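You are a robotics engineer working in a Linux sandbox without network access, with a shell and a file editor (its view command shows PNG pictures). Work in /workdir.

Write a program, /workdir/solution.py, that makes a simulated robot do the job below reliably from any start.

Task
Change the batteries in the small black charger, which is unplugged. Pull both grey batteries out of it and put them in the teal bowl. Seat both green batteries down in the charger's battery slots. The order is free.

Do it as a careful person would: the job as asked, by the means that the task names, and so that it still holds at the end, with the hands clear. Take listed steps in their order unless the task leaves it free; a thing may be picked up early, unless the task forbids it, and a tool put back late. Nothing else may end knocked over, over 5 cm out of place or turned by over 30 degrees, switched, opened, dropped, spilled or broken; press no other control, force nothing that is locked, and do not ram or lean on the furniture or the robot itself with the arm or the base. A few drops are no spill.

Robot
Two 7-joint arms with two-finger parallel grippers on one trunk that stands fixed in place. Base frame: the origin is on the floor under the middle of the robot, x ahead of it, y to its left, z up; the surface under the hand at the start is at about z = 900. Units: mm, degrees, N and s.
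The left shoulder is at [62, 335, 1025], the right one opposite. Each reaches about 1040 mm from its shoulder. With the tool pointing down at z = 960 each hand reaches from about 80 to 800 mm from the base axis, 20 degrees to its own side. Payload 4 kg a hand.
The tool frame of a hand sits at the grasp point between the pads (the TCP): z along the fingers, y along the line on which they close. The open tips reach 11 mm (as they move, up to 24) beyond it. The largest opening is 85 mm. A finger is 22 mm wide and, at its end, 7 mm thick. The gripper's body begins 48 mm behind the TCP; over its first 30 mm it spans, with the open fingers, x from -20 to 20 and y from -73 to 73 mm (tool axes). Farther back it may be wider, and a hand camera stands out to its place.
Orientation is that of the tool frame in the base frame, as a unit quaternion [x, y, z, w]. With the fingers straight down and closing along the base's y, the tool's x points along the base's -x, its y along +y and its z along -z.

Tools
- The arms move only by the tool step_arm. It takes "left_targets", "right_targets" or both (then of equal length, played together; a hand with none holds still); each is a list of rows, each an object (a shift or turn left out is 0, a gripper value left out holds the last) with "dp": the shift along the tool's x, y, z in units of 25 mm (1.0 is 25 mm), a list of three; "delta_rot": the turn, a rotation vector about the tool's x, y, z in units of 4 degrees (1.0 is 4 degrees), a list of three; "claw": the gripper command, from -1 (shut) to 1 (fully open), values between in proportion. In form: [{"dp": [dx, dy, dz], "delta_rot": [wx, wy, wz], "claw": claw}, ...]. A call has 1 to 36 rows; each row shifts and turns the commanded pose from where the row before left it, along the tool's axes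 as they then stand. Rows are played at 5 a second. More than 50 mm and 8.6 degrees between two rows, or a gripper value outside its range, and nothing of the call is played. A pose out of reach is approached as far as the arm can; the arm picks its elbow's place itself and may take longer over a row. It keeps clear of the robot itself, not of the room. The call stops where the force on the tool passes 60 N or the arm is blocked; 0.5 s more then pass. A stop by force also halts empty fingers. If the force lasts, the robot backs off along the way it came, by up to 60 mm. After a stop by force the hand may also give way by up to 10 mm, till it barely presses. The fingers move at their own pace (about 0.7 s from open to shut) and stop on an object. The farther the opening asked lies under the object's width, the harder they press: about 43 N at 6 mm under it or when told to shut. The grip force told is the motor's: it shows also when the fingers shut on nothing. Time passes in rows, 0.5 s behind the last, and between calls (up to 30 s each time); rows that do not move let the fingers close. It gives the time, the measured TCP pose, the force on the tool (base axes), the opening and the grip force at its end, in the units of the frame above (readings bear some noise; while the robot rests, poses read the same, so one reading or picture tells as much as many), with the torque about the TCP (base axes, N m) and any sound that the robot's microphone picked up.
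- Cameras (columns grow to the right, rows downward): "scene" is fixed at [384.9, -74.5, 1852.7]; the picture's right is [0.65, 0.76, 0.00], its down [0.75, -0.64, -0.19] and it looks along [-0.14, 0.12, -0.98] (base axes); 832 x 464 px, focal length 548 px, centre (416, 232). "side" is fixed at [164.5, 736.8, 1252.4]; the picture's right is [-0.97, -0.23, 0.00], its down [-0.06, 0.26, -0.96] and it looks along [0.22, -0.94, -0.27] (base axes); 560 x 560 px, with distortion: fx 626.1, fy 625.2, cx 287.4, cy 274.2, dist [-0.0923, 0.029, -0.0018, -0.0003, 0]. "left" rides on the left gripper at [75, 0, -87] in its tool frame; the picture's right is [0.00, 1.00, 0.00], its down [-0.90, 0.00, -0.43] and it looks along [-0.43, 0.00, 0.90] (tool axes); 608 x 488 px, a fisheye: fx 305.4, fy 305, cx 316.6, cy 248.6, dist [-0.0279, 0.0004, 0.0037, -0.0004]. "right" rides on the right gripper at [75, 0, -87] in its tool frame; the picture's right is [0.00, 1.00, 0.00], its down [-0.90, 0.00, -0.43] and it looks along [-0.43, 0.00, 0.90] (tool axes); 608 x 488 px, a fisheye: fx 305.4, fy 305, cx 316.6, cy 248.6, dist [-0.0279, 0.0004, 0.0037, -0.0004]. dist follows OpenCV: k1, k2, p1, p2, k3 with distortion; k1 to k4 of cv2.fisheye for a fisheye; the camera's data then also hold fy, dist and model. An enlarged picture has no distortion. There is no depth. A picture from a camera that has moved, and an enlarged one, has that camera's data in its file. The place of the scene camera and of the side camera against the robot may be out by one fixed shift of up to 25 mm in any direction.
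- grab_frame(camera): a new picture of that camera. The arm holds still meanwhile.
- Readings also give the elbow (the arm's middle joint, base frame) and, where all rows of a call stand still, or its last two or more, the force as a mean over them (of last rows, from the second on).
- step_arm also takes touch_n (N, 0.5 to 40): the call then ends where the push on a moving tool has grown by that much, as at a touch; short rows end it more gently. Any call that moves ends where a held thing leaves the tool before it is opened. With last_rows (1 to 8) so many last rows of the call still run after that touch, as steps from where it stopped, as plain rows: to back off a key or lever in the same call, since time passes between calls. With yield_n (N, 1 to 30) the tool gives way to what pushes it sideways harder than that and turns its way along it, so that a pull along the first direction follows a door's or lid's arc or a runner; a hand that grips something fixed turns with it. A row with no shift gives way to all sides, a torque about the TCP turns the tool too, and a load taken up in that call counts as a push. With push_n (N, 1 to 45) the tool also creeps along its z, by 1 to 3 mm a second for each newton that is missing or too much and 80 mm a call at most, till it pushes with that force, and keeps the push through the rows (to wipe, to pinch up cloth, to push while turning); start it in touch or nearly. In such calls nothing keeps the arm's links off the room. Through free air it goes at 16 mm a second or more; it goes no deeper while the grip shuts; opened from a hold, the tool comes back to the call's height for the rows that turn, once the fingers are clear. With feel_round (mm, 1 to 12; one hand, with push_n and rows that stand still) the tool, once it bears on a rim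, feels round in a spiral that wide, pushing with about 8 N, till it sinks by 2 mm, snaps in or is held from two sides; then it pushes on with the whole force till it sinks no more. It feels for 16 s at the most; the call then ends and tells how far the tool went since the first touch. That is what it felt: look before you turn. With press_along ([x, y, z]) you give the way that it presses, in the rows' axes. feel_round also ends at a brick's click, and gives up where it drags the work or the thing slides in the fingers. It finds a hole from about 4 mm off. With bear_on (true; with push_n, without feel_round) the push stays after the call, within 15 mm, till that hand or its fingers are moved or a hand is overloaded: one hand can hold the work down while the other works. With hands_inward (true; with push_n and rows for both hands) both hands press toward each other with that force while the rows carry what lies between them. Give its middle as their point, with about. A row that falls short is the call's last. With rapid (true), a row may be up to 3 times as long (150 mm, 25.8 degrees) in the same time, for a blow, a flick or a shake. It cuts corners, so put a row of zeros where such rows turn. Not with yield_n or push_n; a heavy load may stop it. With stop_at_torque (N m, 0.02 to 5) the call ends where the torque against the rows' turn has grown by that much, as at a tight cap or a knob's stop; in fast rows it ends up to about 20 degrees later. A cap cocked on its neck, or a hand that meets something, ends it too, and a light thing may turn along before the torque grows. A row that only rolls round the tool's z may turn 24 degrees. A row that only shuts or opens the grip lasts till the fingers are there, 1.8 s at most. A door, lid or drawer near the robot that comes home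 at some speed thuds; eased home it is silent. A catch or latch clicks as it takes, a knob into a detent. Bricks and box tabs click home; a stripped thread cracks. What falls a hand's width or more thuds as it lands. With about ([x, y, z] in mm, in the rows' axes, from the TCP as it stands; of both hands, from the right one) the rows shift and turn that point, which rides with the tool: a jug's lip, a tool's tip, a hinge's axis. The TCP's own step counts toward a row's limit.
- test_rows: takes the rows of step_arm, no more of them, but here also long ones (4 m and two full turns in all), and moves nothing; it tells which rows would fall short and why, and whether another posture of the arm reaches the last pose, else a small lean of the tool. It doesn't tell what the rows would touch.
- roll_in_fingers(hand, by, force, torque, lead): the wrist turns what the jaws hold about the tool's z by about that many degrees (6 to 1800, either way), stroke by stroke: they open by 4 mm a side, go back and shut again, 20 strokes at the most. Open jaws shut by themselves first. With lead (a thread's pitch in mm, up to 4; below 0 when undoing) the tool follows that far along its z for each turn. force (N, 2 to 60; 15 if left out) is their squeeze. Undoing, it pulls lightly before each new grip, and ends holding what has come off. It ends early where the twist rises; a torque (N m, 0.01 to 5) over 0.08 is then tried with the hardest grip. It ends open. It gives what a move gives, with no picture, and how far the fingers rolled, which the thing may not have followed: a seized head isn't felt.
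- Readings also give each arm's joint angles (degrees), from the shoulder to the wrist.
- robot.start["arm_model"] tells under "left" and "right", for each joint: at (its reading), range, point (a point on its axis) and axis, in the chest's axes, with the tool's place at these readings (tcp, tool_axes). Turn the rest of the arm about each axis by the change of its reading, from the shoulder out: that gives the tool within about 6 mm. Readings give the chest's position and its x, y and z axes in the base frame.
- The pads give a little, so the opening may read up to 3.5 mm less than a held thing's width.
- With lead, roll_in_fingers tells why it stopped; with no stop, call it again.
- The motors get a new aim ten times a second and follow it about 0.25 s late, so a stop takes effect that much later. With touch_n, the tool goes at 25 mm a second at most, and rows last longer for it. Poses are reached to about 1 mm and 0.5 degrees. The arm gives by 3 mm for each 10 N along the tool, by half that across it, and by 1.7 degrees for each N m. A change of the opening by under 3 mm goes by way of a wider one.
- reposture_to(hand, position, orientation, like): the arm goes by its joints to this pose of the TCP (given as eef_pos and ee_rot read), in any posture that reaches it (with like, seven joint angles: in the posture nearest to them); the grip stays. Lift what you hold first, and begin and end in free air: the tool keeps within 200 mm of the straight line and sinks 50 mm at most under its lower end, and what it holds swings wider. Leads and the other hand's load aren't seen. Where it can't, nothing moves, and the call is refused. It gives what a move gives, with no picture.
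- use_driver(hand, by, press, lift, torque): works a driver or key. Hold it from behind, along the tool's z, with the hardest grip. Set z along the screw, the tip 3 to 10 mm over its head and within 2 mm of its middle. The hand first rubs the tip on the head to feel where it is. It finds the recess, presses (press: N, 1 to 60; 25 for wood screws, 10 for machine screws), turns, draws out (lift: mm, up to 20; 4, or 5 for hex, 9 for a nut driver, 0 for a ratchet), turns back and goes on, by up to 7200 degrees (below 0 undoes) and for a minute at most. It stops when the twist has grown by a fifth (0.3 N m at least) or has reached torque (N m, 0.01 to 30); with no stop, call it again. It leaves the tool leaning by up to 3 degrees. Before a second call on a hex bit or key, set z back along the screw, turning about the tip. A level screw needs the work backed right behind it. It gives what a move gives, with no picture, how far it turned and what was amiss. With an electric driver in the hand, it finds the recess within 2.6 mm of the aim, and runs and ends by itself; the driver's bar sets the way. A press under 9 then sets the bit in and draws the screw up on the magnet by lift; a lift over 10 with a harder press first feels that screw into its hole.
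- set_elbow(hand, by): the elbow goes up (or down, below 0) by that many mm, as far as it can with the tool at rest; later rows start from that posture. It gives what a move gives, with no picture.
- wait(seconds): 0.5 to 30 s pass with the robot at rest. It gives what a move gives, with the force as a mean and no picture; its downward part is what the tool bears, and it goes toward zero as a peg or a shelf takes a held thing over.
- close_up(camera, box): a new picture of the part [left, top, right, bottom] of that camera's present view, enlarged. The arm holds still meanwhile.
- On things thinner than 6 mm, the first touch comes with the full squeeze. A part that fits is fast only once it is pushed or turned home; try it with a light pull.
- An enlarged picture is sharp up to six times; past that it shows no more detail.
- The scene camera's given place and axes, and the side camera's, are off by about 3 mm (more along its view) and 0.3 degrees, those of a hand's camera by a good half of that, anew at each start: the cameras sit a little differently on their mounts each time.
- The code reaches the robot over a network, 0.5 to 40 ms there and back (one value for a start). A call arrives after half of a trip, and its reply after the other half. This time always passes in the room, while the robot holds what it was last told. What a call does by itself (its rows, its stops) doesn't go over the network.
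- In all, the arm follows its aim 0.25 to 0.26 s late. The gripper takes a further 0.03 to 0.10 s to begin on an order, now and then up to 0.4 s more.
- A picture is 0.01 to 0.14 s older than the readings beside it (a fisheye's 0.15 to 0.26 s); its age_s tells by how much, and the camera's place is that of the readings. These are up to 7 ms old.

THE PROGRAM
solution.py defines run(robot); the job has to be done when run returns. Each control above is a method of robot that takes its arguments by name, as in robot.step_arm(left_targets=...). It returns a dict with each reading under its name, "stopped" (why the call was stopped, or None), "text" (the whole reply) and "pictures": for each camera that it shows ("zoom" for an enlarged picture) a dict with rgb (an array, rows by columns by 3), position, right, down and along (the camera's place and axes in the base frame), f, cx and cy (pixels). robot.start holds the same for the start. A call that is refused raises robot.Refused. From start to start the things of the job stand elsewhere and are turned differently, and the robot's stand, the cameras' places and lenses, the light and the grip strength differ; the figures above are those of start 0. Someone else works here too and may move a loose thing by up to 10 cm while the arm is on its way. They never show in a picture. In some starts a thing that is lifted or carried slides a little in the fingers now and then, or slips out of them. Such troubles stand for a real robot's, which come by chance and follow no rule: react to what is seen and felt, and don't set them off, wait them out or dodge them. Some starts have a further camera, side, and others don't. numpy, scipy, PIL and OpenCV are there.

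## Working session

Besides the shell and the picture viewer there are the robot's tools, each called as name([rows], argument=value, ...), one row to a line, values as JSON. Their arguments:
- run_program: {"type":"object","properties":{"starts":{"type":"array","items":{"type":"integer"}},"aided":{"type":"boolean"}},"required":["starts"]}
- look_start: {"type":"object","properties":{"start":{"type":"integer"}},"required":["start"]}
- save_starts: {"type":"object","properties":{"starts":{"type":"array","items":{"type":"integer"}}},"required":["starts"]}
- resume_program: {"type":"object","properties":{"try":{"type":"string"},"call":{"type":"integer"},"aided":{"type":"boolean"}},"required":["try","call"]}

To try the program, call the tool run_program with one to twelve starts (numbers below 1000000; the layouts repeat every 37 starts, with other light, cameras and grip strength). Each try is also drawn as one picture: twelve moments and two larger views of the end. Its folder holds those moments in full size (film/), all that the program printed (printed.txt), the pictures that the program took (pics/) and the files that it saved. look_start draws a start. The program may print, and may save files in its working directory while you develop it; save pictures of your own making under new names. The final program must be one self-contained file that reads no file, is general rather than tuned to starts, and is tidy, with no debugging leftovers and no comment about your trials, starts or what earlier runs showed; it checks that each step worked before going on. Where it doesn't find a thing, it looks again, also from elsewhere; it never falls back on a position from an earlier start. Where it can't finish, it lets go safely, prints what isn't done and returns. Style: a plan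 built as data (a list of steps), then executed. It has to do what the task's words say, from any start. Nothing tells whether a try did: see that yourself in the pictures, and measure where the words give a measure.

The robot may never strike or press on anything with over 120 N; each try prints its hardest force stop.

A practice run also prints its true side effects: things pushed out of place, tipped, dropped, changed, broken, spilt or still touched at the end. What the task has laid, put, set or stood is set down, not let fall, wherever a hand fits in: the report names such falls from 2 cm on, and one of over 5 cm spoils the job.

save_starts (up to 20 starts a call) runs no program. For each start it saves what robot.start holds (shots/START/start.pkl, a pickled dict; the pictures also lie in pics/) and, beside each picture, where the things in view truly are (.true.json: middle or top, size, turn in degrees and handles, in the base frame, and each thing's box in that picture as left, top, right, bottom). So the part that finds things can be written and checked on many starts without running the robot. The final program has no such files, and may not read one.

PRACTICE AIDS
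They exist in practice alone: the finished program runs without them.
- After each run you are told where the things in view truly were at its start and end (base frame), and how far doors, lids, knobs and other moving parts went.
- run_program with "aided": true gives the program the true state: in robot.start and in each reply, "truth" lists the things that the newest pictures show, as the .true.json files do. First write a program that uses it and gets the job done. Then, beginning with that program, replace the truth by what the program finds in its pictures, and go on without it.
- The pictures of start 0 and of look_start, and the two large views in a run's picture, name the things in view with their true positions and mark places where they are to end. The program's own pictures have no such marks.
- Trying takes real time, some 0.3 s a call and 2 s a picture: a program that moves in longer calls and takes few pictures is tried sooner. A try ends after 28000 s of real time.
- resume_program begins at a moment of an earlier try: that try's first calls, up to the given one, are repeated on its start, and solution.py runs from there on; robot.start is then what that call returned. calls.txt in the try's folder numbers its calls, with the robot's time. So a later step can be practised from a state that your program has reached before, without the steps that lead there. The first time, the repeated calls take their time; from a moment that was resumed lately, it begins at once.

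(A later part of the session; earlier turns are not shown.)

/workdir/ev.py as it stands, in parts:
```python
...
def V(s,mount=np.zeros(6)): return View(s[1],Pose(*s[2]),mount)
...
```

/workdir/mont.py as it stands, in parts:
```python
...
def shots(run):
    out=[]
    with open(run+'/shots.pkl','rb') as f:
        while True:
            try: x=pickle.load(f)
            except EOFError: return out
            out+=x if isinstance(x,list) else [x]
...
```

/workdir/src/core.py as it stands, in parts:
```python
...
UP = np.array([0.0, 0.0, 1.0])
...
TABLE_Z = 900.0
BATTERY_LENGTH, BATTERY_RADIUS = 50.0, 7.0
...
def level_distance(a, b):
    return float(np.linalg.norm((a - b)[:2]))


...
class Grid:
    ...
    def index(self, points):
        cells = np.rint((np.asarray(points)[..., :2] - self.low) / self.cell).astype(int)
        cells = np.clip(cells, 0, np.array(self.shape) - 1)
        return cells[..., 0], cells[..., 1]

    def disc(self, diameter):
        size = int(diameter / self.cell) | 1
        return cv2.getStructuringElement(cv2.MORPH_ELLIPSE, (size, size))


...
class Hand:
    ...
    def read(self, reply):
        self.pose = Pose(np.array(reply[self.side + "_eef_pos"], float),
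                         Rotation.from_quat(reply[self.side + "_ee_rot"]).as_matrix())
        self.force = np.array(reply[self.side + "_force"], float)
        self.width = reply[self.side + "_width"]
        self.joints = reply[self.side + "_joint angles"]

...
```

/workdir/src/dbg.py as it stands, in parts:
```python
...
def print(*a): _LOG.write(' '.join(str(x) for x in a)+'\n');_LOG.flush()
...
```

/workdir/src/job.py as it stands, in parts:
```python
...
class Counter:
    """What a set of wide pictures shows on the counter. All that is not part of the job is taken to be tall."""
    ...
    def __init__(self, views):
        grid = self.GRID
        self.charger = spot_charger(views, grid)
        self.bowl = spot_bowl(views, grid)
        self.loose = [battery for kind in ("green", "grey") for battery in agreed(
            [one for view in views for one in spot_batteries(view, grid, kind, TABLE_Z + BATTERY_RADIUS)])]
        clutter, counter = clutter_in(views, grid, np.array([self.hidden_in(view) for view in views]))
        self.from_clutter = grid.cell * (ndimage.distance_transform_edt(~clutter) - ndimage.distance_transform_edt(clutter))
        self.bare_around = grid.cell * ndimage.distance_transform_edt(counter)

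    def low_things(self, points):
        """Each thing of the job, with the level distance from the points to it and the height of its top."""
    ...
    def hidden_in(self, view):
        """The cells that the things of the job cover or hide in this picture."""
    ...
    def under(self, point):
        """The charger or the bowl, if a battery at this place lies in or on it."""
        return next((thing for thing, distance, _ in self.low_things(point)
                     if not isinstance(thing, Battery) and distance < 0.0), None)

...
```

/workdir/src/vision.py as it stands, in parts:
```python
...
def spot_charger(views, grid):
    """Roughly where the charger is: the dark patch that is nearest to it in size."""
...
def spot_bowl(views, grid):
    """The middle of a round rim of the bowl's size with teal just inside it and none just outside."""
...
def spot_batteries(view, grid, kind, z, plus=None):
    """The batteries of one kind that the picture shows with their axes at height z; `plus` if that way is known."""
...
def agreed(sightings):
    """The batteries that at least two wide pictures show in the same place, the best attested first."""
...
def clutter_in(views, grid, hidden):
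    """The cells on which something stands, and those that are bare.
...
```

```bash
cd /workdir; sed -n 360,710p src/job.py; cat src/dbg.py src/hooks.py; cat ev.py; cat t22.py; cat x1.py
```

```text
            cost = 0.3 * awkwardness + (0.0 if onward else 25.0) + (0.0 if hand is self.hand else 3.0)
            cost += 20.0 * sum(angle_between(pose.R, tried.R) < 10.0 for tried in self.failed_grips
                               if level_distance(pose.p, tried.p) < 30.0)
            cost += tightness(self.counter.clearance(approach, grip.opening, but=(battery, self.counter.under(battery.middle))))
            ways.append(Way(cost, hand, pose, grip if onward else grip._replace(hold=None)))
        return cheapest(ways, f"the {battery.kind} battery")

    def reaches_goal(self, hand, kind, hold):
        if kind == "grey":
            return any(True for _ in self.ways_into_bowl(hand, hold, 0))
        return all(hand.can_reach(laying_pose(self.counter.charger, slot, hold, -5.0 * slot)) for slot in (-1, 1))

    def pick_up(self, kind):
        """Take a loose battery in a grip fit for its goal, first shifting it to open ground if it lies hemmed in."""
        for _ in range(3):
            battery = self.find_battery(kind)
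            way = self.choose_grip(battery)
            if kind == "green" and way.detail.hold is not None:
                self.calibrate(way.hand)
            self.use(way.hand)
            self.failed_grips.append(way.pose)
            self.take(battery, way)
            self.failed_grips.pop()
            if self.grip.hold is not None:
                return
            self.counter.loose.insert(0, battery._replace(middle=self.set_down()))
        raise Setback(f"the {kind} battery cannot be brought into a good grip")

    def take(self, battery, way):
        hand, grip = self.hand, way.detail
        self.travel(backed(way.pose, 38.0), grip.opening)
        seen = self.see_battery(battery, 15.0, battery.plus)
        if seen is None or level_distance(seen.middle, battery.middle) > 10.0 or abs(seen.plus @ battery.plus) < 0.97:
            raise Setback(f"the {battery.kind} battery has moved")
        twist = wrap(2.0 * (bearing(seen.plus) - bearing(battery.plus))) / 2.0
        pose = swung(shifted(way.pose, seen.middle - battery.middle), seen.middle, UP, twist)
        hand.settle(backed(pose, 38.0))
        touched = hand.move(shifted(hand.aim, pose.p - hand.pose.p), stride=5.0, rest=1, touch=4.0)
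        if touched and np.linalg.norm(hand.pose.p - pose.p) > 3.0:
            raise Setback("the hand met something on its way to the battery")
        if grip.hold is not None:
            grip.hold.middle[2] += (pose.p - hand.pose.p) @ pose.R[:, 2]
        hand.grip(0.0)
        self.grip, self.taken_with = grip, pose.R
        self.counter.forget(seen)
        hand.move(backed(hand.aim, 25.0), stride=8.0, rest=1)
        self.check_grip()

    def ways_to_set_down(self):
        hand = self.hand
        for place, turned in itertools.product(self.counter.free_places(), (0.0, 50.0, -50.0, 100.0, -100.0)):
            R = turn(UP, turned) @ self.taken_with
            pose = Pose(place + (tips_below(R, self.grip.width) + 2.5 - BATTERY_RADIUS) / R[2, 2] * R[:, 2], R)
            if hand.can_reach(pose) and hand.can_reach(backed(pose, 30.0)):
                crowding = max(0.0, 130.0 - self.counter.from_clutter[Counter.GRID.index(place)])
                cost = tightness(self.counter.clearance([pose], self.grip.opening)) + 0.2 * crowding
                yield Way(cost + 0.02 * (level_distance(place, hand.pose.p) + abs(turned)), hand, pose, place)

    def set_down(self):
        """Lay what the hand holds on a roomy part of the counter, and tell where."""
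        way = cheapest(self.ways_to_set_down(), "a free place on the counter")
        self.travel(raised(way.pose, 16.0))
        self.let_down()
        return way.detail

    def let_down(self):
        """Lower what the hand holds until it rests on something, and let go."""
        self.hand.feel((TABLE_Z + 12.0 - self.hand.aim.p[2]) * UP, 3.0)
        self.release()

    def release(self):
        self.grip = None
        self.hand.let_go()
        self.hand.move(backed(self.hand.aim, 24.0), stride=6.0)

    # The bowl

    def ways_into_bowl(self, hand, hold, side):
        """Poses that lay the held battery on the bowl's floor, to one side of its middle."""
        for yaw in range(-180, 180, 15):
            spot = self.counter.bowl + BATTERY_RADIUS * UP + side * 12.0 * heading(yaw + 90.0)
            upright = holding(spot, attitude(yaw, hold.pitch), hold)
            pose = holding(spot, hand.leaned_to_reach(raised(upright, 85.0)).R, hold)
            lean = np.degrees(np.arccos(-pose.R[2, 2]))
            if lean < 27.0 and hand.can_reach(pose) and hand.can_reach(raised(pose, 70.0)):
                gap = self.counter.clearance([pose, raised(pose, 40.0)], 20.0, but=(self.counter.bowl, *self.counter.loose))
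                turning = abs(wrap(yaw - bearing(self.counter.charger.along)))
                yield Way(tightness(gap - 8.0) + 0.3 * angle_between(pose.R, upright.R) + 0.04 * turning, hand, pose, None)

    def put_in_bowl(self, side):
        hand = self.hand
        for _ in range(4):
            known = self.counter.bowl
            pose = cheapest(self.ways_into_bowl(hand, self.grip.hold, side), "the bowl").pose
            self.travel(raised(pose, 62.0))
            if self.see_bowl() is None:
                self.find_bowl()
            if level_distance(known, self.counter.bowl) < 8.0:
                break
        else:
            raise Setback("the bowl does not stay in its place")
        pose = shifted(pose, self.counter.bowl - known)
        if hand.move(raised(pose, 55.0), raised(pose, 20.0), stride=5.0, touch=4.0):
            raise Setback("the hand met something on its way into the bowl")
        hand.feel(-26.0 * UP, 3.0)
        self.check_grip()
        self.release()
        hand.move(raised(hand.aim, 30.0))

    # The charger

    def choose_pull(self, slots, kind):
        ways = []
        for hand, slot, pitch in itertools.product(self.hands, slots, (0.0, -5.0, -10.0, -15.0, -20.0)):
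            lean = 7.0 if self.slots[-slot] else -5.0
            on, out = pulling_poses(self.counter.charger, slot, pitch, lean)
            hold = Hold(np.array([0.0, 0.0, TIP - 3.5]), pitch)
            if all(map(hand.can_reach, (on, raised(on, 30.0), raised(out, 25.0)))) and self.reaches_goal(hand, kind, hold):
                cost = tightness(self.counter.clearance([on, out], 16.0, but=(self.counter.charger,))) - 0.5 * pitch
                if kind == "grey":
                    cost += cheapest(self.ways_into_bowl(hand, hold, 0), "the bowl").cost
                ways.append(Way(cost + (0.0 if hand is self.hand else 2.0), hand, on, (slot, lean, hold)))
        return cheapest(ways, "the charger")

    def pull(self, slots, kind):
        """Pull the battery out of one of these slots. One finger bears on the rim and so holds the charger down."""
        way = self.choose_pull(slots, kind)
        hand, (slot, lean, hold) = way.hand, way.detail
        self.calibrate(hand)
        self.face_charger()
        self.travel(raised(pulling_poses(self.counter.charger, slot, hold.pitch, lean)[0], 18.0), 16.0)
        if self.see_charger() > 5.0:
            raise Setback("the charger has moved")
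        charger = self.counter.charger
        on = pulling_poses(charger, slot, hold.pitch, lean)[0]
        for aside in (0.0, -0.9 * slot, 0.9 * slot):
            hand.settle(shifted(raised(on, 18.0), aside * np.cross(UP, charger.along)))
            hand.feel(-25.0 * UP, 4.0)
            if hand.pose.p[2] - on.p[2] < 4.0:
                break
        else:
            raise Setback("the fingers did not get down beside the battery")
        hand.grip(0.0)
        if hand.width < 5.0:
            self.slots[slot] = None
            raise Setback("the slot is empty")
        self.grip, self.taken_with = Grip(16.0, 2.0 * BATTERY_RADIUS, hold), on.R
        pressed = raised(hand.aim, -3.0)
        hand.move(pressed, rest=1)
        hand.move(rocked(pressed, charger, slot), stride=2.0)
        hand.move(raised(hand.aim, 22.0), stride=6.0, rest=2)
        self.check_grip()
        if self.see_charger() > 12.0:
            self.counter.charger = charger
            hand.move(raised(pressed, 22.0), stride=2.0)
            self.let_down()
            raise Setback("the charger came up with the battery")
        self.slots[slot] = None

    def lay_in(self, slot):
        """Lay the green battery in the slot, plus end first, so that its flat end rests on the spring."""
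        hand = self.hand
        roll = -5.0 * slot if self.slots[-slot] else 0.0
        for height in (48.0, 16.0):
            for _ in range(3):
                goal = raised(laying_pose(self.counter.charger, slot, self.grip.hold, roll), height)
                self.travel(goal) if height > 20.0 else hand.move(goal, stride=10.0, rest=2)
                view = hand.look_closely(hand.pose.p + hand.pose.R @ [18.0, 0.0, 30.0], 60.0)
                moved = self.see_charger(view)
                if moved < 6.0:
                    break
                if height < 20.0:
                    raise Setback("the charger has moved")
                if moved == np.inf:
                    self.find_charger()
            hold = spot_held(view, self.grip.hold)
            if hold is None:
                raise Setback("the battery does not lie well between the fingers")
            self.grip = self.grip._replace(hold=hold)
        charger = self.counter.charger
        pose = laying_pose(charger, slot, self.grip.hold, roll)
        hand.settle(raised(pose, 16.0))
        hand.feel(-22.0 * UP, 3.0)
        self.check_grip()
        if hand.pose.p[2] - pose.p[2] > 3.5:
            raise Setback("the battery did not get down into the slot")
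        eased = raised(hand.aim, 0.7)
        home = shifted(eased, -(LAYING_GAP + 0.5) * charger.along)
        hand.move(eased, home, raised(home, -0.7), stride=2.0, rest=1)
        self.slots[slot] = "green"
        self.release()

    def press(self, point, force, stroke=0.0):
        """Press on a battery with the shut fingertips, which then stroke it that far to the left.

        Tell how far its top stands above that of a seated battery.
        """
        hand, along = self.hand, self.counter.charger.along
        for pitch in (0.0, -5.0, -10.0, -15.0, -20.0):
            R = attitude(bearing(along), pitch)
            tips = point + BATTERY_RADIUS * UP + (4.0 * along if pitch else 0.0)
            pose = Pose(np.append((tips - TIP * R[:, 2])[:2], tips[2] + tips_below(R, 0.0) + 0.3), R)
            if hand.can_reach(raised(pose, 15.0)):
                break
        hand.move(raised(pose, 11.0), stride=20.0, opening=0.0, rest=3 if hand.width > 1.0 else 0)
        hand.feel(-(15.0 + 1.5 * force) * UP, force)
        proud = hand.pose.p[2] - pose.p[2]
        if stroke:
            hand.move(shifted(raised(hand.aim, -0.3 * force), stroke * np.cross(UP, along)), stride=1.0, rest=1)
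        hand.move(raised(hand.aim, 12.0), stride=10.0)
        return proud

    def green_in(self, slot, view):
        charger = self.counter.charger
        found = spot_batteries(view, Grid.around(charger.middle, 50.0, 0.4), "green", SEAT_Z, -charger.along)
        return next((one for one in found if slot * (one.middle - charger.middle) @ np.cross(UP, charger.along) > 0), None)

    def press_home(self, slot):
        """Press the flat end down its spring, and feel at both ends that the battery is down."""
        battery = self.green_in(slot, self.face_charger())
        if battery is None:
            raise Setback("the green battery is not in its slot")
        charger = self.counter.charger
        across = np.cross(UP, charger.along)
        aside = (battery.middle - seat(charger, slot)) @ across
        middle = seat(charger, slot) + aside * across
        flat_end = self.press(middle + 8.0 * charger.along, 13.0)
        plus_end = self.press(middle - 13.0 * charger.along, 6.0)
        print("DBG press", round(aside, 1), round(flat_end, 1), round(plus_end, 1))
        if max(flat_end, plus_end) > 1.5:
            raise Setback("the green battery is not down in its slot")
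        self.slots[slot] = "seated"

    # Steps

    def remove_grey(self, keep):
        """Bring a grey battery from the charger to the bowl, unless only `keep` are left in it."""
        slots = [slot for slot, content in self.slots.items() if content == "grey"]
        if len(slots) > keep:
            self.pull(slots, "grey")
            self.put_in_bowl(-1 if keep else 1)

    def gather_greys(self):
        """See that both grey batteries are in the bowl, and fetch any that is not."""
        for _ in range(3):
            count = self.count_greys()
            if count == 2:
                return
            self.pick_up("grey")
            self.put_in_bowl(1 if count else -1)
        raise Setback("the bowl does not hold both grey batteries")

    def fill_slot(self, slot):
        if self.slots[slot] == "seated":
            return
        if self.slots[slot] == "grey":
            raise Setback("the slot still holds a grey battery")
        if self.slots[slot] == "green":
            self.pull([slot], "green")
        else:
            self.pick_up("green")
        self.lay_in(slot)
        self.press_home(slot)

    def centre_greens(self):
        """Look at the seated batteries, and roll any that sits to one side back to the middle of its slot."""
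        for _ in range(4):
            view, offsets = self.face_charger(), {}
            across = np.cross(UP, self.counter.charger.along)
            for slot in self.slots:
                battery = self.green_in(slot, view)
                if battery is None:
                    if self.slots[slot] == "seated":
                        self.slots[slot] = "green"
                    raise Setback("a green battery is not in its slot")
                offsets[slot] = (battery.middle - seat(self.counter.charger, slot)) @ across
            slot, aside = max(offsets.items(), key=lambda item: abs(item[1]))
            if abs(aside) < 2.5:
                return
            self.press(seat(self.counter.charger, slot) + 1.4 * aside * across, 12.0, -1.8 * aside)
        if abs(aside) > 4.0:
            raise Setback("a green battery sits to one side of its slot")

    def withdraw(self):
        if self.hand is not None:
            self.park(self.hand)

    # Setbacks

    def get_clear(self):
        """Back away from what the hand was at, and take note of a battery that it has lost."""
        hand = self.hand
        if self.grip is not None and not self.holds():
            self.grip = None
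        if hand.pose.p[2] < TABLE_Z + 100.0:
            hand.move(backed(hand.aim, 30.0), stride=8.0)

    def recover(self):
        """After a setback: get clear, and lay down what is still held, if need be on the spot."""
        self.stale |= self.grip is not None
        for lay_down in (self.set_down, self.set_down, self.let_down):
            try:
                self.get_clear()
                if self.grip is not None:
                    lay_down()
                return
            except self.troubles as trouble:
                print(f"getting clear: {trouble}")

    def carry_out(self, step):
        """Try a step until it works; return the last trouble if it never does."""
        for _ in range(TRIES):
            try:
                if self.stale and step.needs_survey:
                    self.survey()
                step.action(self, *step.arguments)
                return None
            except self.troubles as error:
                trouble = error
                print(f"{step.aim}: {trouble}")
            self.recover()
        return trouble


Step = namedtuple("Step", "aim action arguments needs_survey", defaults=((), True))

PLAN = [
    Step("pull the first grey battery out and put it in the bowl", Job.remove_grey, (1,)),
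    Step("pull the second grey battery out and put it in the bowl", Job.remove_grey, (0,)),
    Step("see both grey batteries in the bowl", Job.gather_greys),
    Step("seat a green battery in the left slot", Job.fill_slot, (1,)),
    Step("seat a green battery in the right slot", Job.fill_slot, (-1,)),
    Step("see both green batteries in the middle of their slots", Job.centre_greens),
    Step("see both grey batteries still in the bowl", Job.gather_greys),
    Step("take the hands away", Job.withdraw, needs_survey=False),
]


def run(robot):
    job = Job(robot)
    for _ in range(ROUNDS):
        outcomes = [(step, job.carry_out(step)) for step in PLAN]
        undone = [(step, trouble) for step, trouble in outcomes if trouble is not None]
        if not undone:
            break
    for step, trouble in undone:
        print(f"Not done: {step.aim} ({trouble}).")

# ---- development aids
import pickle
SHOTS=[]
_LOG=open('log.txt','w')
def print(*a): _LOG.write(' '.join(str(x) for x in a)+'\n');_LOG.flush()
SPY=[]
def keep(tag,view):
    with open('shots.pkl','ab') as f: pickle.dump((tag,view.picture,tuple(view.tool),SPY[0].truth),f)
    print('  shot',len(SHOTS),tag);SHOTS.append(tag)
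    return view
class Spy:
    def __init__(s,robot,verbose=True):
        SPY.append(s);s.r=robot;s.start=robot.start;s.Refused=robot.Refused;s.truth=robot.start.get('truth') or [];s.verbose=verbose;s.n=0;s.seen=set()
    def __getattr__(s,name):
        def call(**k):
            d=getattr(s.r,name)(**k);s.n+=1
            if d.get('truth'): s.truth=d['truth']
            s.last=d
            if s.verbose and name=='step_arm':
                side='left' if 'left_targets' in k else 'right'
                R=Rotation.from_quat(d[side+'_ee_rot']).as_matrix();y,l=yaw_and_lean(R)
                extra=[x for x in d['text'].split('\n') if 'sound' in x or 'reach' in x or 'heard' in x]
                st=d['stopped'];st='TOUCH' if st and 'as much as' in st else (st or '')[:70]
                print(f"  #{s.n} t{d['time_s']} {side[0]} n{len(k[side+'_targets'])} {d[side+'_eef_pos']} yaw{y:.1f} lean{np.round(np.degrees(l[:2]),1)} F{d[side+'_force']} w{d[side+'_width']} J{[int(d[side+'_joint angles'][i]) for i in (0,1,2,6)]} {st} {extra or ''}",s.brief())
            if name=='reposture_to': print('  REPOSTURE',d['time_s'],d[k['hand']+'_eef_pos'],d[k['hand']+'_joint angles'],d['stopped'],d['text'][:150].replace('\n',' '))
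            return d
        return call
    def brief(s):
        ab={'spent battery':'sp','rechargeable battery':'gr','battery charger':'ch','teal baby bowl':'bw'}
        cur=set()
        for t in s.truth:
            if t['name'] in ab: cur.add(f"{ab[t['name']]}{tuple(int(v) for v in t['centre'])}y{t['yaw']:.0f}t{t['tilt']}".replace(' ',''))
            elif 'spring' in t['name']: cur.add(f"S{t['name'][16]}{abs(t['now'])}")
        new=sorted(cur-s.seen);s.seen=cur
        return '| '+' '.join(new) if new else ''
    def T(s,name): return [t for t in s.truth if t['name']==name]
def resumed(robot,side,lift=0):
    h=Hand.__new__(Hand);h.robot=robot;h.side=side;h.mount=np.zeros(6);h.read(robot.start);h.aim=h.pose
    if lift:
        try: h.move(raised(h.pose,lift),rest=2)
        except Setback: pass
    robot.start={**(robot.last if lift else robot.start),'pictures':robot.grab_frame(camera=side)['pictures']};return Hand(robot,side)
def resumed_job(robot):
    d=robot.wait(seconds=.5)
    robot.start={**d,'pictures':{s:robot.grab_frame(camera=s)['pictures'][s] for s in('left','right')}}
    return Job(robot)

import traceback,time as _time
def _wrap_look(name):
    f=getattr(Hand,name)
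    def g(s,*a,**k):
        v=f(s,*a,**k);fr=[x.name for x in traceback.extract_stack()[:-1] if x.name not in('g','<module>','run','carry_out','w','<listcomp>')][-2:]
        with open('shots.pkl','ab') as fh: pickle.dump(('_'.join(fr)+'_'+s.side,v.picture,tuple(v.tool),SPY[0].truth,s.mount),fh)
        print('  shot',len(SHOTS),*fr);SHOTS.append(1)
        return v
    setattr(Hand,name,g)
_wrap_look('look');_wrap_look('look_closely')
def _fmt(x):
    if isinstance(x,Way): return f'Way({x.cost:.1f},{x.hand.side},{np.round(x.pose.p,1)},y{yaw_and_lean(x.pose.R)[0]:.0f},{_fmt(x.detail)})'
    if isinstance(x,np.ndarray): return str(np.round(x,2).tolist())
    if isinstance(x,tuple): return '('+','.join(_fmt(y) for y in x)+')'
    if isinstance(x,(float,np.floating)): return f'{x:.2f}'
    if isinstance(x,Hand): return x.side
    if isinstance(x,View): return 'view'
    return str(x)
def _trace(owner,name,show=None):
    f=owner[name] if isinstance(owner,dict) else getattr(owner,name)
    def w(*a,**k):
        r=f(*a,**k);print('>',name,_fmt(show(*a) if show else r));return r
    if isinstance(owner,dict): owner[name]=w
    else: setattr(owner,name,w)
for _n in('choose_pull','choose_grip','see_battery','press','count_greys','green_in'): _trace(Job,_n)
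for _n in('fit_mount','spot_held','greys_in_bowl'): _trace(globals(),_n)
_trace(Job,'see_charger',lambda s,*a:s.counter.charger)
_trace(Job,'see_bowl',lambda s,*a:s.counter.bowl)
_trace(Job,'survey',lambda s,*a:(s.counter.charger,s.counter.bowl,*s.counter.loose))
_run=run
def run(robot):
    t0=_time.process_time();spy=Spy(robot)
    try: _run(spy)
    except Exception: print(traceback.format_exc());raise
    print('END calls',spy.n,'shots',len(SHOTS),'cpu',round(_time.process_time()-t0),'t',spy.last.get('time_s'))
import glob,time,sys,pickle
from mont import shots,mont,save,load
exec(open('src/core.py').read()+open('src/vision.py').read()+open('src/job.py').read())
np.set_printoptions(precision=2,suppress=True,linewidth=170)
def V(s,mount=np.zeros(6)): return View(s[1],Pose(*s[2]),mount)
def TT(s,n): return [t for t in s[3] if t['name']==n]
class Fake:
    def __init__(s,n): s.start=load(n);s.Refused=KeyError
from ev import *
ims=[]
for r in sys.argv[1:]:
    A=shots(r);out=[]
    for s in [s for s in A if 'face_charger' in s[0]][:3]:
        v=V(s,s[4]);t=TT(s,'battery charger')[0];c=np.array(t['centre'],float)+[7,0,15]
        G=Grid.around(c-[7,0,0],70,.5);P=G.points(933)
        out.append([tuple((b.middle-c)[:2].round(1).tolist()) for b in spot_batteries(v,G,'grey',933.)])
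        m=v.sample(v.colours.grey,P)>.5;I=v.sample(v.rgb,P).copy();I[m,2]=200;I[opened(m,G,9.),0]=255;ims.append(I[::-1,::-1].copy())
    vs=[V(s) for s in A if 'survey' in s[0]][:8]
    print(r[9:],out,[b.middle[:2].round() for b in agreed([o for v in vs for o in spot_batteries(v,Counter.GRID,'grey',907.)])])
save('v/a.png',mont(ims[:18],6,.8))
def run(robot):
    job=Job(robot)
    for step in PLAN[:-2]: job.carry_out(step)
    hand=job.hand
    for force,gain in ((6.,1.),(6.,2.),(10.,1.5),(4.,1.5)):
        b=job.green_in(1,job.face_charger());ch=job.counter.charger;across=np.cross(UP,ch.along)
        aside=(b.middle-seat(ch,1))@across
        want=-aside if abs(aside)>2 else 4.
        print('DBG aside',aside,'want',want,force,gain)
        R=attitude(bearing(ch.along),-5.)
        tips=seat(ch,1)+(aside-want*gain/4)*across+BATTERY_RADIUS*UP+4*ch.along
        pose=Pose(np.append((tips-TIP*R[:,2])[:2],tips[2]+tips_below(R,0.)+.3),R)
        hand.move(raised(pose,11.),stride=20.,opening=0.,rest=3)
        hand.feel(-25*UP,force)
        hand.move(shifted(raised(hand.aim,-.3*force),gain*want*across),stride=1.,rest=1)
        hand.move(raised(hand.aim,14.),stride=5.)
    b=job.green_in(1,job.face_charger());ch=job.counter.charger;print('DBG aside',(b.middle-seat(ch,1))@np.cross(UP,ch.along))
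```

```bash
cd /workdir; rm -rf src_bak22; cp -r src src_bak22; ls runs | tail -50 | tr '\n' ' '; cat mont.py; cat lg.sh brief.sh; cat t7.py
```

```text
011_start0 012_start0 013_start0 014_start0 015_start45 015_start49 015_start51 015_start53 015_start59 015_start61 016_start61 017_start61 018_start40 018_start61 019_start41 019_start44 019_start66 019_start77 020_start39 020_start42 020_start43 020_start46 020_start47 020_start48 021_start42 021_start50 021_start54 021_start55 021_start58 021_start70 021_start71 021_start74 022_start71 023_start54 024_start67 024_start81 024_start82 024_start86 024_start87 024_start88 024_start89 024_start91 025_start100 025_start118 025_start90 025_start93 025_start94 025_start96 025_start97 025_start99 import pickle,sys,cv2,numpy as np
def load(s): return pickle.load(open(f'shots/{s}/start.pkl','rb'))
def shots(run):
    out=[]
    with open(run+'/shots.pkl','rb') as f:
        while True:
            try: x=pickle.load(f)
            except EOFError: return out
            out+=x if isinstance(x,list) else [x]
def mont(ims,cols,scale=1.0):
    ims=[cv2.resize(i,None,fx=scale,fy=scale,interpolation=cv2.INTER_AREA) if scale!=1 else i for i in ims]
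    h=max(i.shape[0] for i in ims);w=max(i.shape[1] for i in ims)
    rows=(len(ims)+cols-1)//cols
    o=np.zeros((rows*h,cols*w,3),np.uint8)
    for k,i in enumerate(ims): o[k//cols*h:k//cols*h+i.shape[0],k%cols*w:k%cols*w+i.shape[1]]=i
    return o
def save(n,rgb): cv2.imwrite(n,rgb[...,::-1])
if __name__=='__main__':
    save('v/m1.png',mont([load(s)['pictures']['scene']['rgb'] for s in range(1,13)],3,0.7))
    save('v/m2.png',mont([load(s)['pictures']['left']['rgb'] for s in range(1,13)],4,0.75))
grep -v '^  shot' $1/log.txt | sed 's/yaw-\?0\.[0-9] //; s/y-\?90t0//g; s/  */ /g; s/, /,/g; s/ F\[[^]]*\]//; s/lean\[ */[/; s/\.0\([],]\)/\1/g' | cut -c1-${2:-170}
for r in "$@"; do echo "== $r"; grep -E "^(DBG|END|Not done|Traceback|getting|[a-z].*: |.*Error)|heard|held thing|fit_mount|greys_in" $r/log.txt | cut -c1-170 | sed 's/\.0\([],]\)/\1/g'; done
# crude kinematic mock: catches plain programming errors before a real try
from ev import *
import builtins
run_dir=sys.argv[1];S=shots(run_dir)
class Mock:
    class Refused(Exception): pass
    def __init__(s):
        s.start=load(24);s.d={k:v for k,v in s.start.items()};s.n=0;s.i={'left':0,'right':8}
    def step_arm(s,touch_n=None,**k):
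        side='left' if 'left_targets' in k else 'right';rows=k[side+'_targets'];assert 1<=len(rows)<=36
        p=np.array(s.d[side+'_eef_pos']);R=Rotation.from_quat(s.d[side+'_ee_rot']).as_matrix()
        for r in rows:
            dp=np.array(r.get('dp',[0,0,0]))*25;w=np.array(r.get('delta_rot',[0,0,0]))*4
            assert np.linalg.norm(dp)<=50 and np.linalg.norm(w)<=8.6,(dp,w)
            p=p+R@dp;R=R@Rotation.from_rotvec(np.radians(w)).as_matrix()
            if 'claw' in r: s.d[side+'_width']=(r['claw']+1)*42.5 if r['claw']>-1 or p[2]>990 else 13.5
        s.d[side+'_eef_pos']=p.tolist();s.d[side+'_ee_rot']=Rotation.from_matrix(R).as_quat().tolist();s.d['stopped']=None;s.d['text']='';s.n+=1
        y,l=yaw_and_lean(R);print('  ',side,len(rows),p,round(y),np.degrees(l[:2]),s.d[side+'_width'])
        return dict(s.d)
    def grab_frame(s,camera):
        i=s.i[camera];s.i[camera]=i+1 if i%4<3 else i-3
        return {'pictures':{camera:S[i][1]}}
    def close_up(s,camera,box):
        print('   box',box);return {'pictures':{'zoom':S[5][1]}}
m=Mock()
j=Job(m);j.survey()
c=j.counter.charger
import ev
ev.spot_marks=lambda v,n,r,f=None: marks_of(c)
ev.fit_mount=lambda s:(np.zeros(6),0.1)
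ev.spot_bowl=lambda v,g: j.counter.bowl
ev.greys_in_bowl=lambda v,b:2
Job.see_battery=lambda s,k,r,p=None:k
ev.spot_held=lambda v,h:h
Job.green_in=lambda s,slot,v:Battery('green',seat(c,slot),-c.along)
Job.press_=Job.press
Job.press=lambda s,*a:(s.press_(*a),0)[1]
for st in PLAN:
    print(st.aim);st.action(j,*st.arguments)
print(m.n)
```

```bash
cd /workdir; diff -rq src src_bak22; cat > t23.py <<'EOF'
from ev import *
for r in sys.argv[1:]:
    A=shots(r)
    vs=[V(s) for s in A if 'survey' in s[0]][:8]
    if len(vs)<8: continue
    c=Counter.__new__(Counter);grid=Counter.GRID
    c.charger=spot_charger(vs,grid);c.bowl=spot_bowl(vs,grid)
    f=lambda kind: agreed([o for v in vs for o in spot_batteries(v,grid,kind,907.)])
    c.loose=f('green')
    clutter,counter=clutter_in(vs,grid,np.array([c.hidden_in(v) for v in vs]))
    fc=grid.cell*(ndimage.distance_transform_edt(~clutter)-ndimage.distance_transform_edt(clutter))
    out=[]
    for b in f('grey'):
        d=[round(float(x[1])) for x in c.low_things(b.middle)][:2]
        ring=b.middle+np.array([b.plus*a+np.cross(UP,b.plus)*s for a in(-20,-10,0,10,20) for s in(-20,20)])
        out.append((b.middle[:2].round().tolist(),d,round(float(fc[grid.index(b.middle)])),float(counter[grid.index(ring)].mean())))
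    print(r[9:],len(c.loose),out,flush=True)
EOF
timeout 560 python3 t23.py runs/025_* runs/024_* runs/021_*
```

```text
start100 2 [([604.0, 15.0], [-10, 180], 125, 0.0), ([603.0, 44.0], [-10, 197], 112, 0.0)]
start118 2 [([546.0, 28.0], [-10, 166], 124, 0.0), ([567.0, 28.0], [-10, 186], 119, 0.0)]
start90 2 [([767.0, 38.0], [138, 281], -13, 0.5), ([532.0, 27.0], [-9, 92], 138, 0.4), ([611.0, 11.0], [-10, 132], 138, 0.0), ([604.0, 35.0], [-10, 143], 116, 0.0), ([395.0, -461.0], [468, 309], -4, 0.5)]
start93 2 [([604.0, 15.0], [-10, 92], 125, 0.0), ([532.0, 30.0], [-9, 106], 140, 0.3)]
start94 2 [([814.0, 33.0], [134, 359], -13, 0.0), ([659.0, 12.0], [-10, 209], 125, 0.0)]
start96 2 [([604.0, -43.0], [-10, 121], 137, 0.0), ([603.0, -20.0], [-10, 126], 120, 0.0)]
start97 2 [([606.0, 14.0], [-10, 242], 120, 0.0), ([605.0, 40.0], [-10, 268], 112, 0.0), ([616.0, 381.0], [313, 609], -10, 0.3)]
start99 2 [([768.0, 41.0], [139, 262], -13, 0.6), ([534.0, 32.0], [-10, 171], 135, 0.1), ([604.0, 42.0], [-10, 185], 108, 0.0), ([791.0, 574.0], [534, 748], 93, 0.5)]
start67 2 [([550.0, 70.0], [-10, 194], 136, 0.0), ([720.0, 89.0], [140, 350], -16, 0.3), ([791.0, 516.0], [453, 686], 124, 0.5), ([223.0, -215.0], [362, 129], 96, 0.5), ([718.0, 73.0], [136, 341], -20, 0.4)]
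start81 2 [([566.0, 13.0], [-10, 179], 113, 0.0), ([548.0, 14.0], [-10, 162], 130, 0.0), ([558.0, 374.0], [305, 436], -8, 0.4), ([722.0, 36.0], [144, 334], -14, 0.3), ([546.0, 43.0], [-10, 174], 108, 0.0)]
start82 2 [([816.0, 40.0], [139, 366], -13, 0.5), ([660.0, 37.0], [-10, 220], 112, 0.0), ([838.0, 567.0], [528, 727], 90, 0.0)]
start86 2 [([817.0, 90.0], [140, 388], -11, 0.5)]
start87 2 [([606.0, 14.0], [-10, 165], 138, 0.0), ([604.0, 41.0], [-10, 191], 112, 0.0), ([531.0, 31.0], [-10, 182], 139, 0.4)]
start88 2 [([605.0, -38.0], [-10, 174], 146, 0.0), ([767.0, -9.0], [139, 337], -15, 0.3)]
start89 2 [([568.0, 9.0], [-10, 175], 116, 0.0), ([723.0, 37.0], [146, 284], -14, 0.3), ([546.0, 38.0], [-10, 197], 118, 0.0), ([569.0, 29.0], [-9, 194], 114, 0.0)]
start91 2 [([547.0, 44.0], [-10, 155], 112, 0.0), ([566.0, 31.0], [-10, 161], 124, 0.0)]
start42 2 [([563.0, 17.0], [-10, 147], 132, 0.0), ([564.0, 44.0], [-10, 161], 111, 0.0)]
start50 2 [([607.0, 13.0], [-10, 165], 141, 0.0), ([606.0, 44.0], [-10, 195], 112, 0.0), ([605.0, -163.0], [157, -2], 159, 0.5)]
start54 2 [([547.0, 17.0], [-10, 138], 140, 0.0), ([717.0, 40.0], [138, 296], -14, 0.5)]
start55 2 [([657.0, 13.0], [-10, 245], 124, 0.0), ([833.0, 568.0], [524, 827], 94, 0.3)]
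start58 2 [([603.0, 17.0], [-10, 98], 125, 0.0)]
start70 2 []
start71 2 []
start74 2 [([609.0, 12.0], [-10, 251], 138, 0.0), ([607.0, 34.0], [-10, 260], 116, 0.0), ([609.0, 48.0], [-10, 270], 102, 0.0)]
```

```bash
cd /workdir; python3 - <<'EOF'
import re
p='src/job.py';s=open(p).read()
def rep(a,b):
    global s
    assert s.count(a)==1,(s.count(a),a)
    s=s.replace(a,b)
rep('''        self.loose = [battery for kind in ("green", "grey") for battery in agreed(
            [one for view in views for one in spot_batteries(view, grid, kind, TABLE_Z + BATTERY_RADIUS)])]
        clutter, counter = clutter_in(views, grid, np.array([self.hidden_in(view) for view in views]))
        self.from_clutter = grid.cell * (ndimage.distance_transform_edt(~clutter) - ndimage.distance_transform_edt(clutter))
        self.bare_around = grid.cell * ndimage.distance_transform_edt(counter)
''','''        self.loose = []
        self.loose += self.lying_about(views, "green")
        clutter, counter = clutter_in(views, grid, np.array([self.hidden_in(view) for view in views]))
        self.from_clutter = grid.depth_in(~clutter) - grid.depth_in(clutter)
        self.bare_around = grid.depth_in(counter)
        self.loose += [one for one in self.lying_about(views, "grey")
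                       if self.under(one.middle) is None and self.from_clutter[grid.index(one.middle)] > 0.0]

    def lying_about(self, views, kind):
        """The batteries of one kind that are not in the charger, those nearest to it first."""
        if self.charger is None:
            return []
        sightings = [one for view in views for one in spot_batteries(view, self.GRID, kind, TABLE_Z + BATTERY_RADIUS)]
        return sorted((one for one in agreed(sightings) if self.under(one.middle) is not self.charger),
                      key=lambda one: level_distance(one.middle, self.charger.middle))
''')
open(p,'w').write(s)
p='src/core.py';s=open(p).read()
rep('''    def disc(self, diameter):''','''    def depth_in(self, mask):
        """How far each cell of the mask lies from the mask's edge."""
        return self.cell * ndimage.distance_transform_edt(mask)

    def disc(self, diameter):''')
open(p,'w').write(s)
EOF
grep -n "find_battery" -A22 src/job.py | sed -n 1,30p; ls runs/025_start90; head -c 1500 shots/24/*left*.true.json 2>/dev/null; ls shots/24
```

```text
341:    def find_battery(self, kind):
342-        """A battery of this kind that lies about, as seen from close above."""
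343-        def wanted(battery):
344-            return battery.kind == kind and self.counter.under(battery.middle) is None
345-
346-        known = next(filter(wanted, self.counter.loose), None)
347-        if known is None:
348-            self.stale = True
349-            raise Setback(f"no loose {kind} battery is to be seen")
350-        self.use(self.nearer_hand(known.middle))
351-        for height, radius in ((170.0, 25.0), (240.0, 115.0), (170.0, 25.0)):
352-            self.hover(known.middle, height, 10.0)
353-            battery = self.see_battery(known, radius)
354-            if battery is not None and radius < 50.0:
355-                return battery
356-            known = battery or known
357-        self.counter.forget(known)
358-        raise Setback(f"the {kind} battery is not where it was")
359-
360-    # Picking up and setting down
361-
362-    def choose_grip(self, battery):
363-        """The best grip that serves what comes next; where there is no room for it, one to shift the battery."""
--
385:            battery = self.find_battery(kind)
386-            way = self.choose_grip(battery)
387-            if kind == "green" and way.detail.hold is not None:
388-                self.calibrate(way.hand)
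389-            self.use(way.hand)
390-            self.failed_grips.append(way.pose)
calls.txt
film
film.png
log.txt
pics
printed.txt
shots.pkl
solution.py
pics
start.pkl
```

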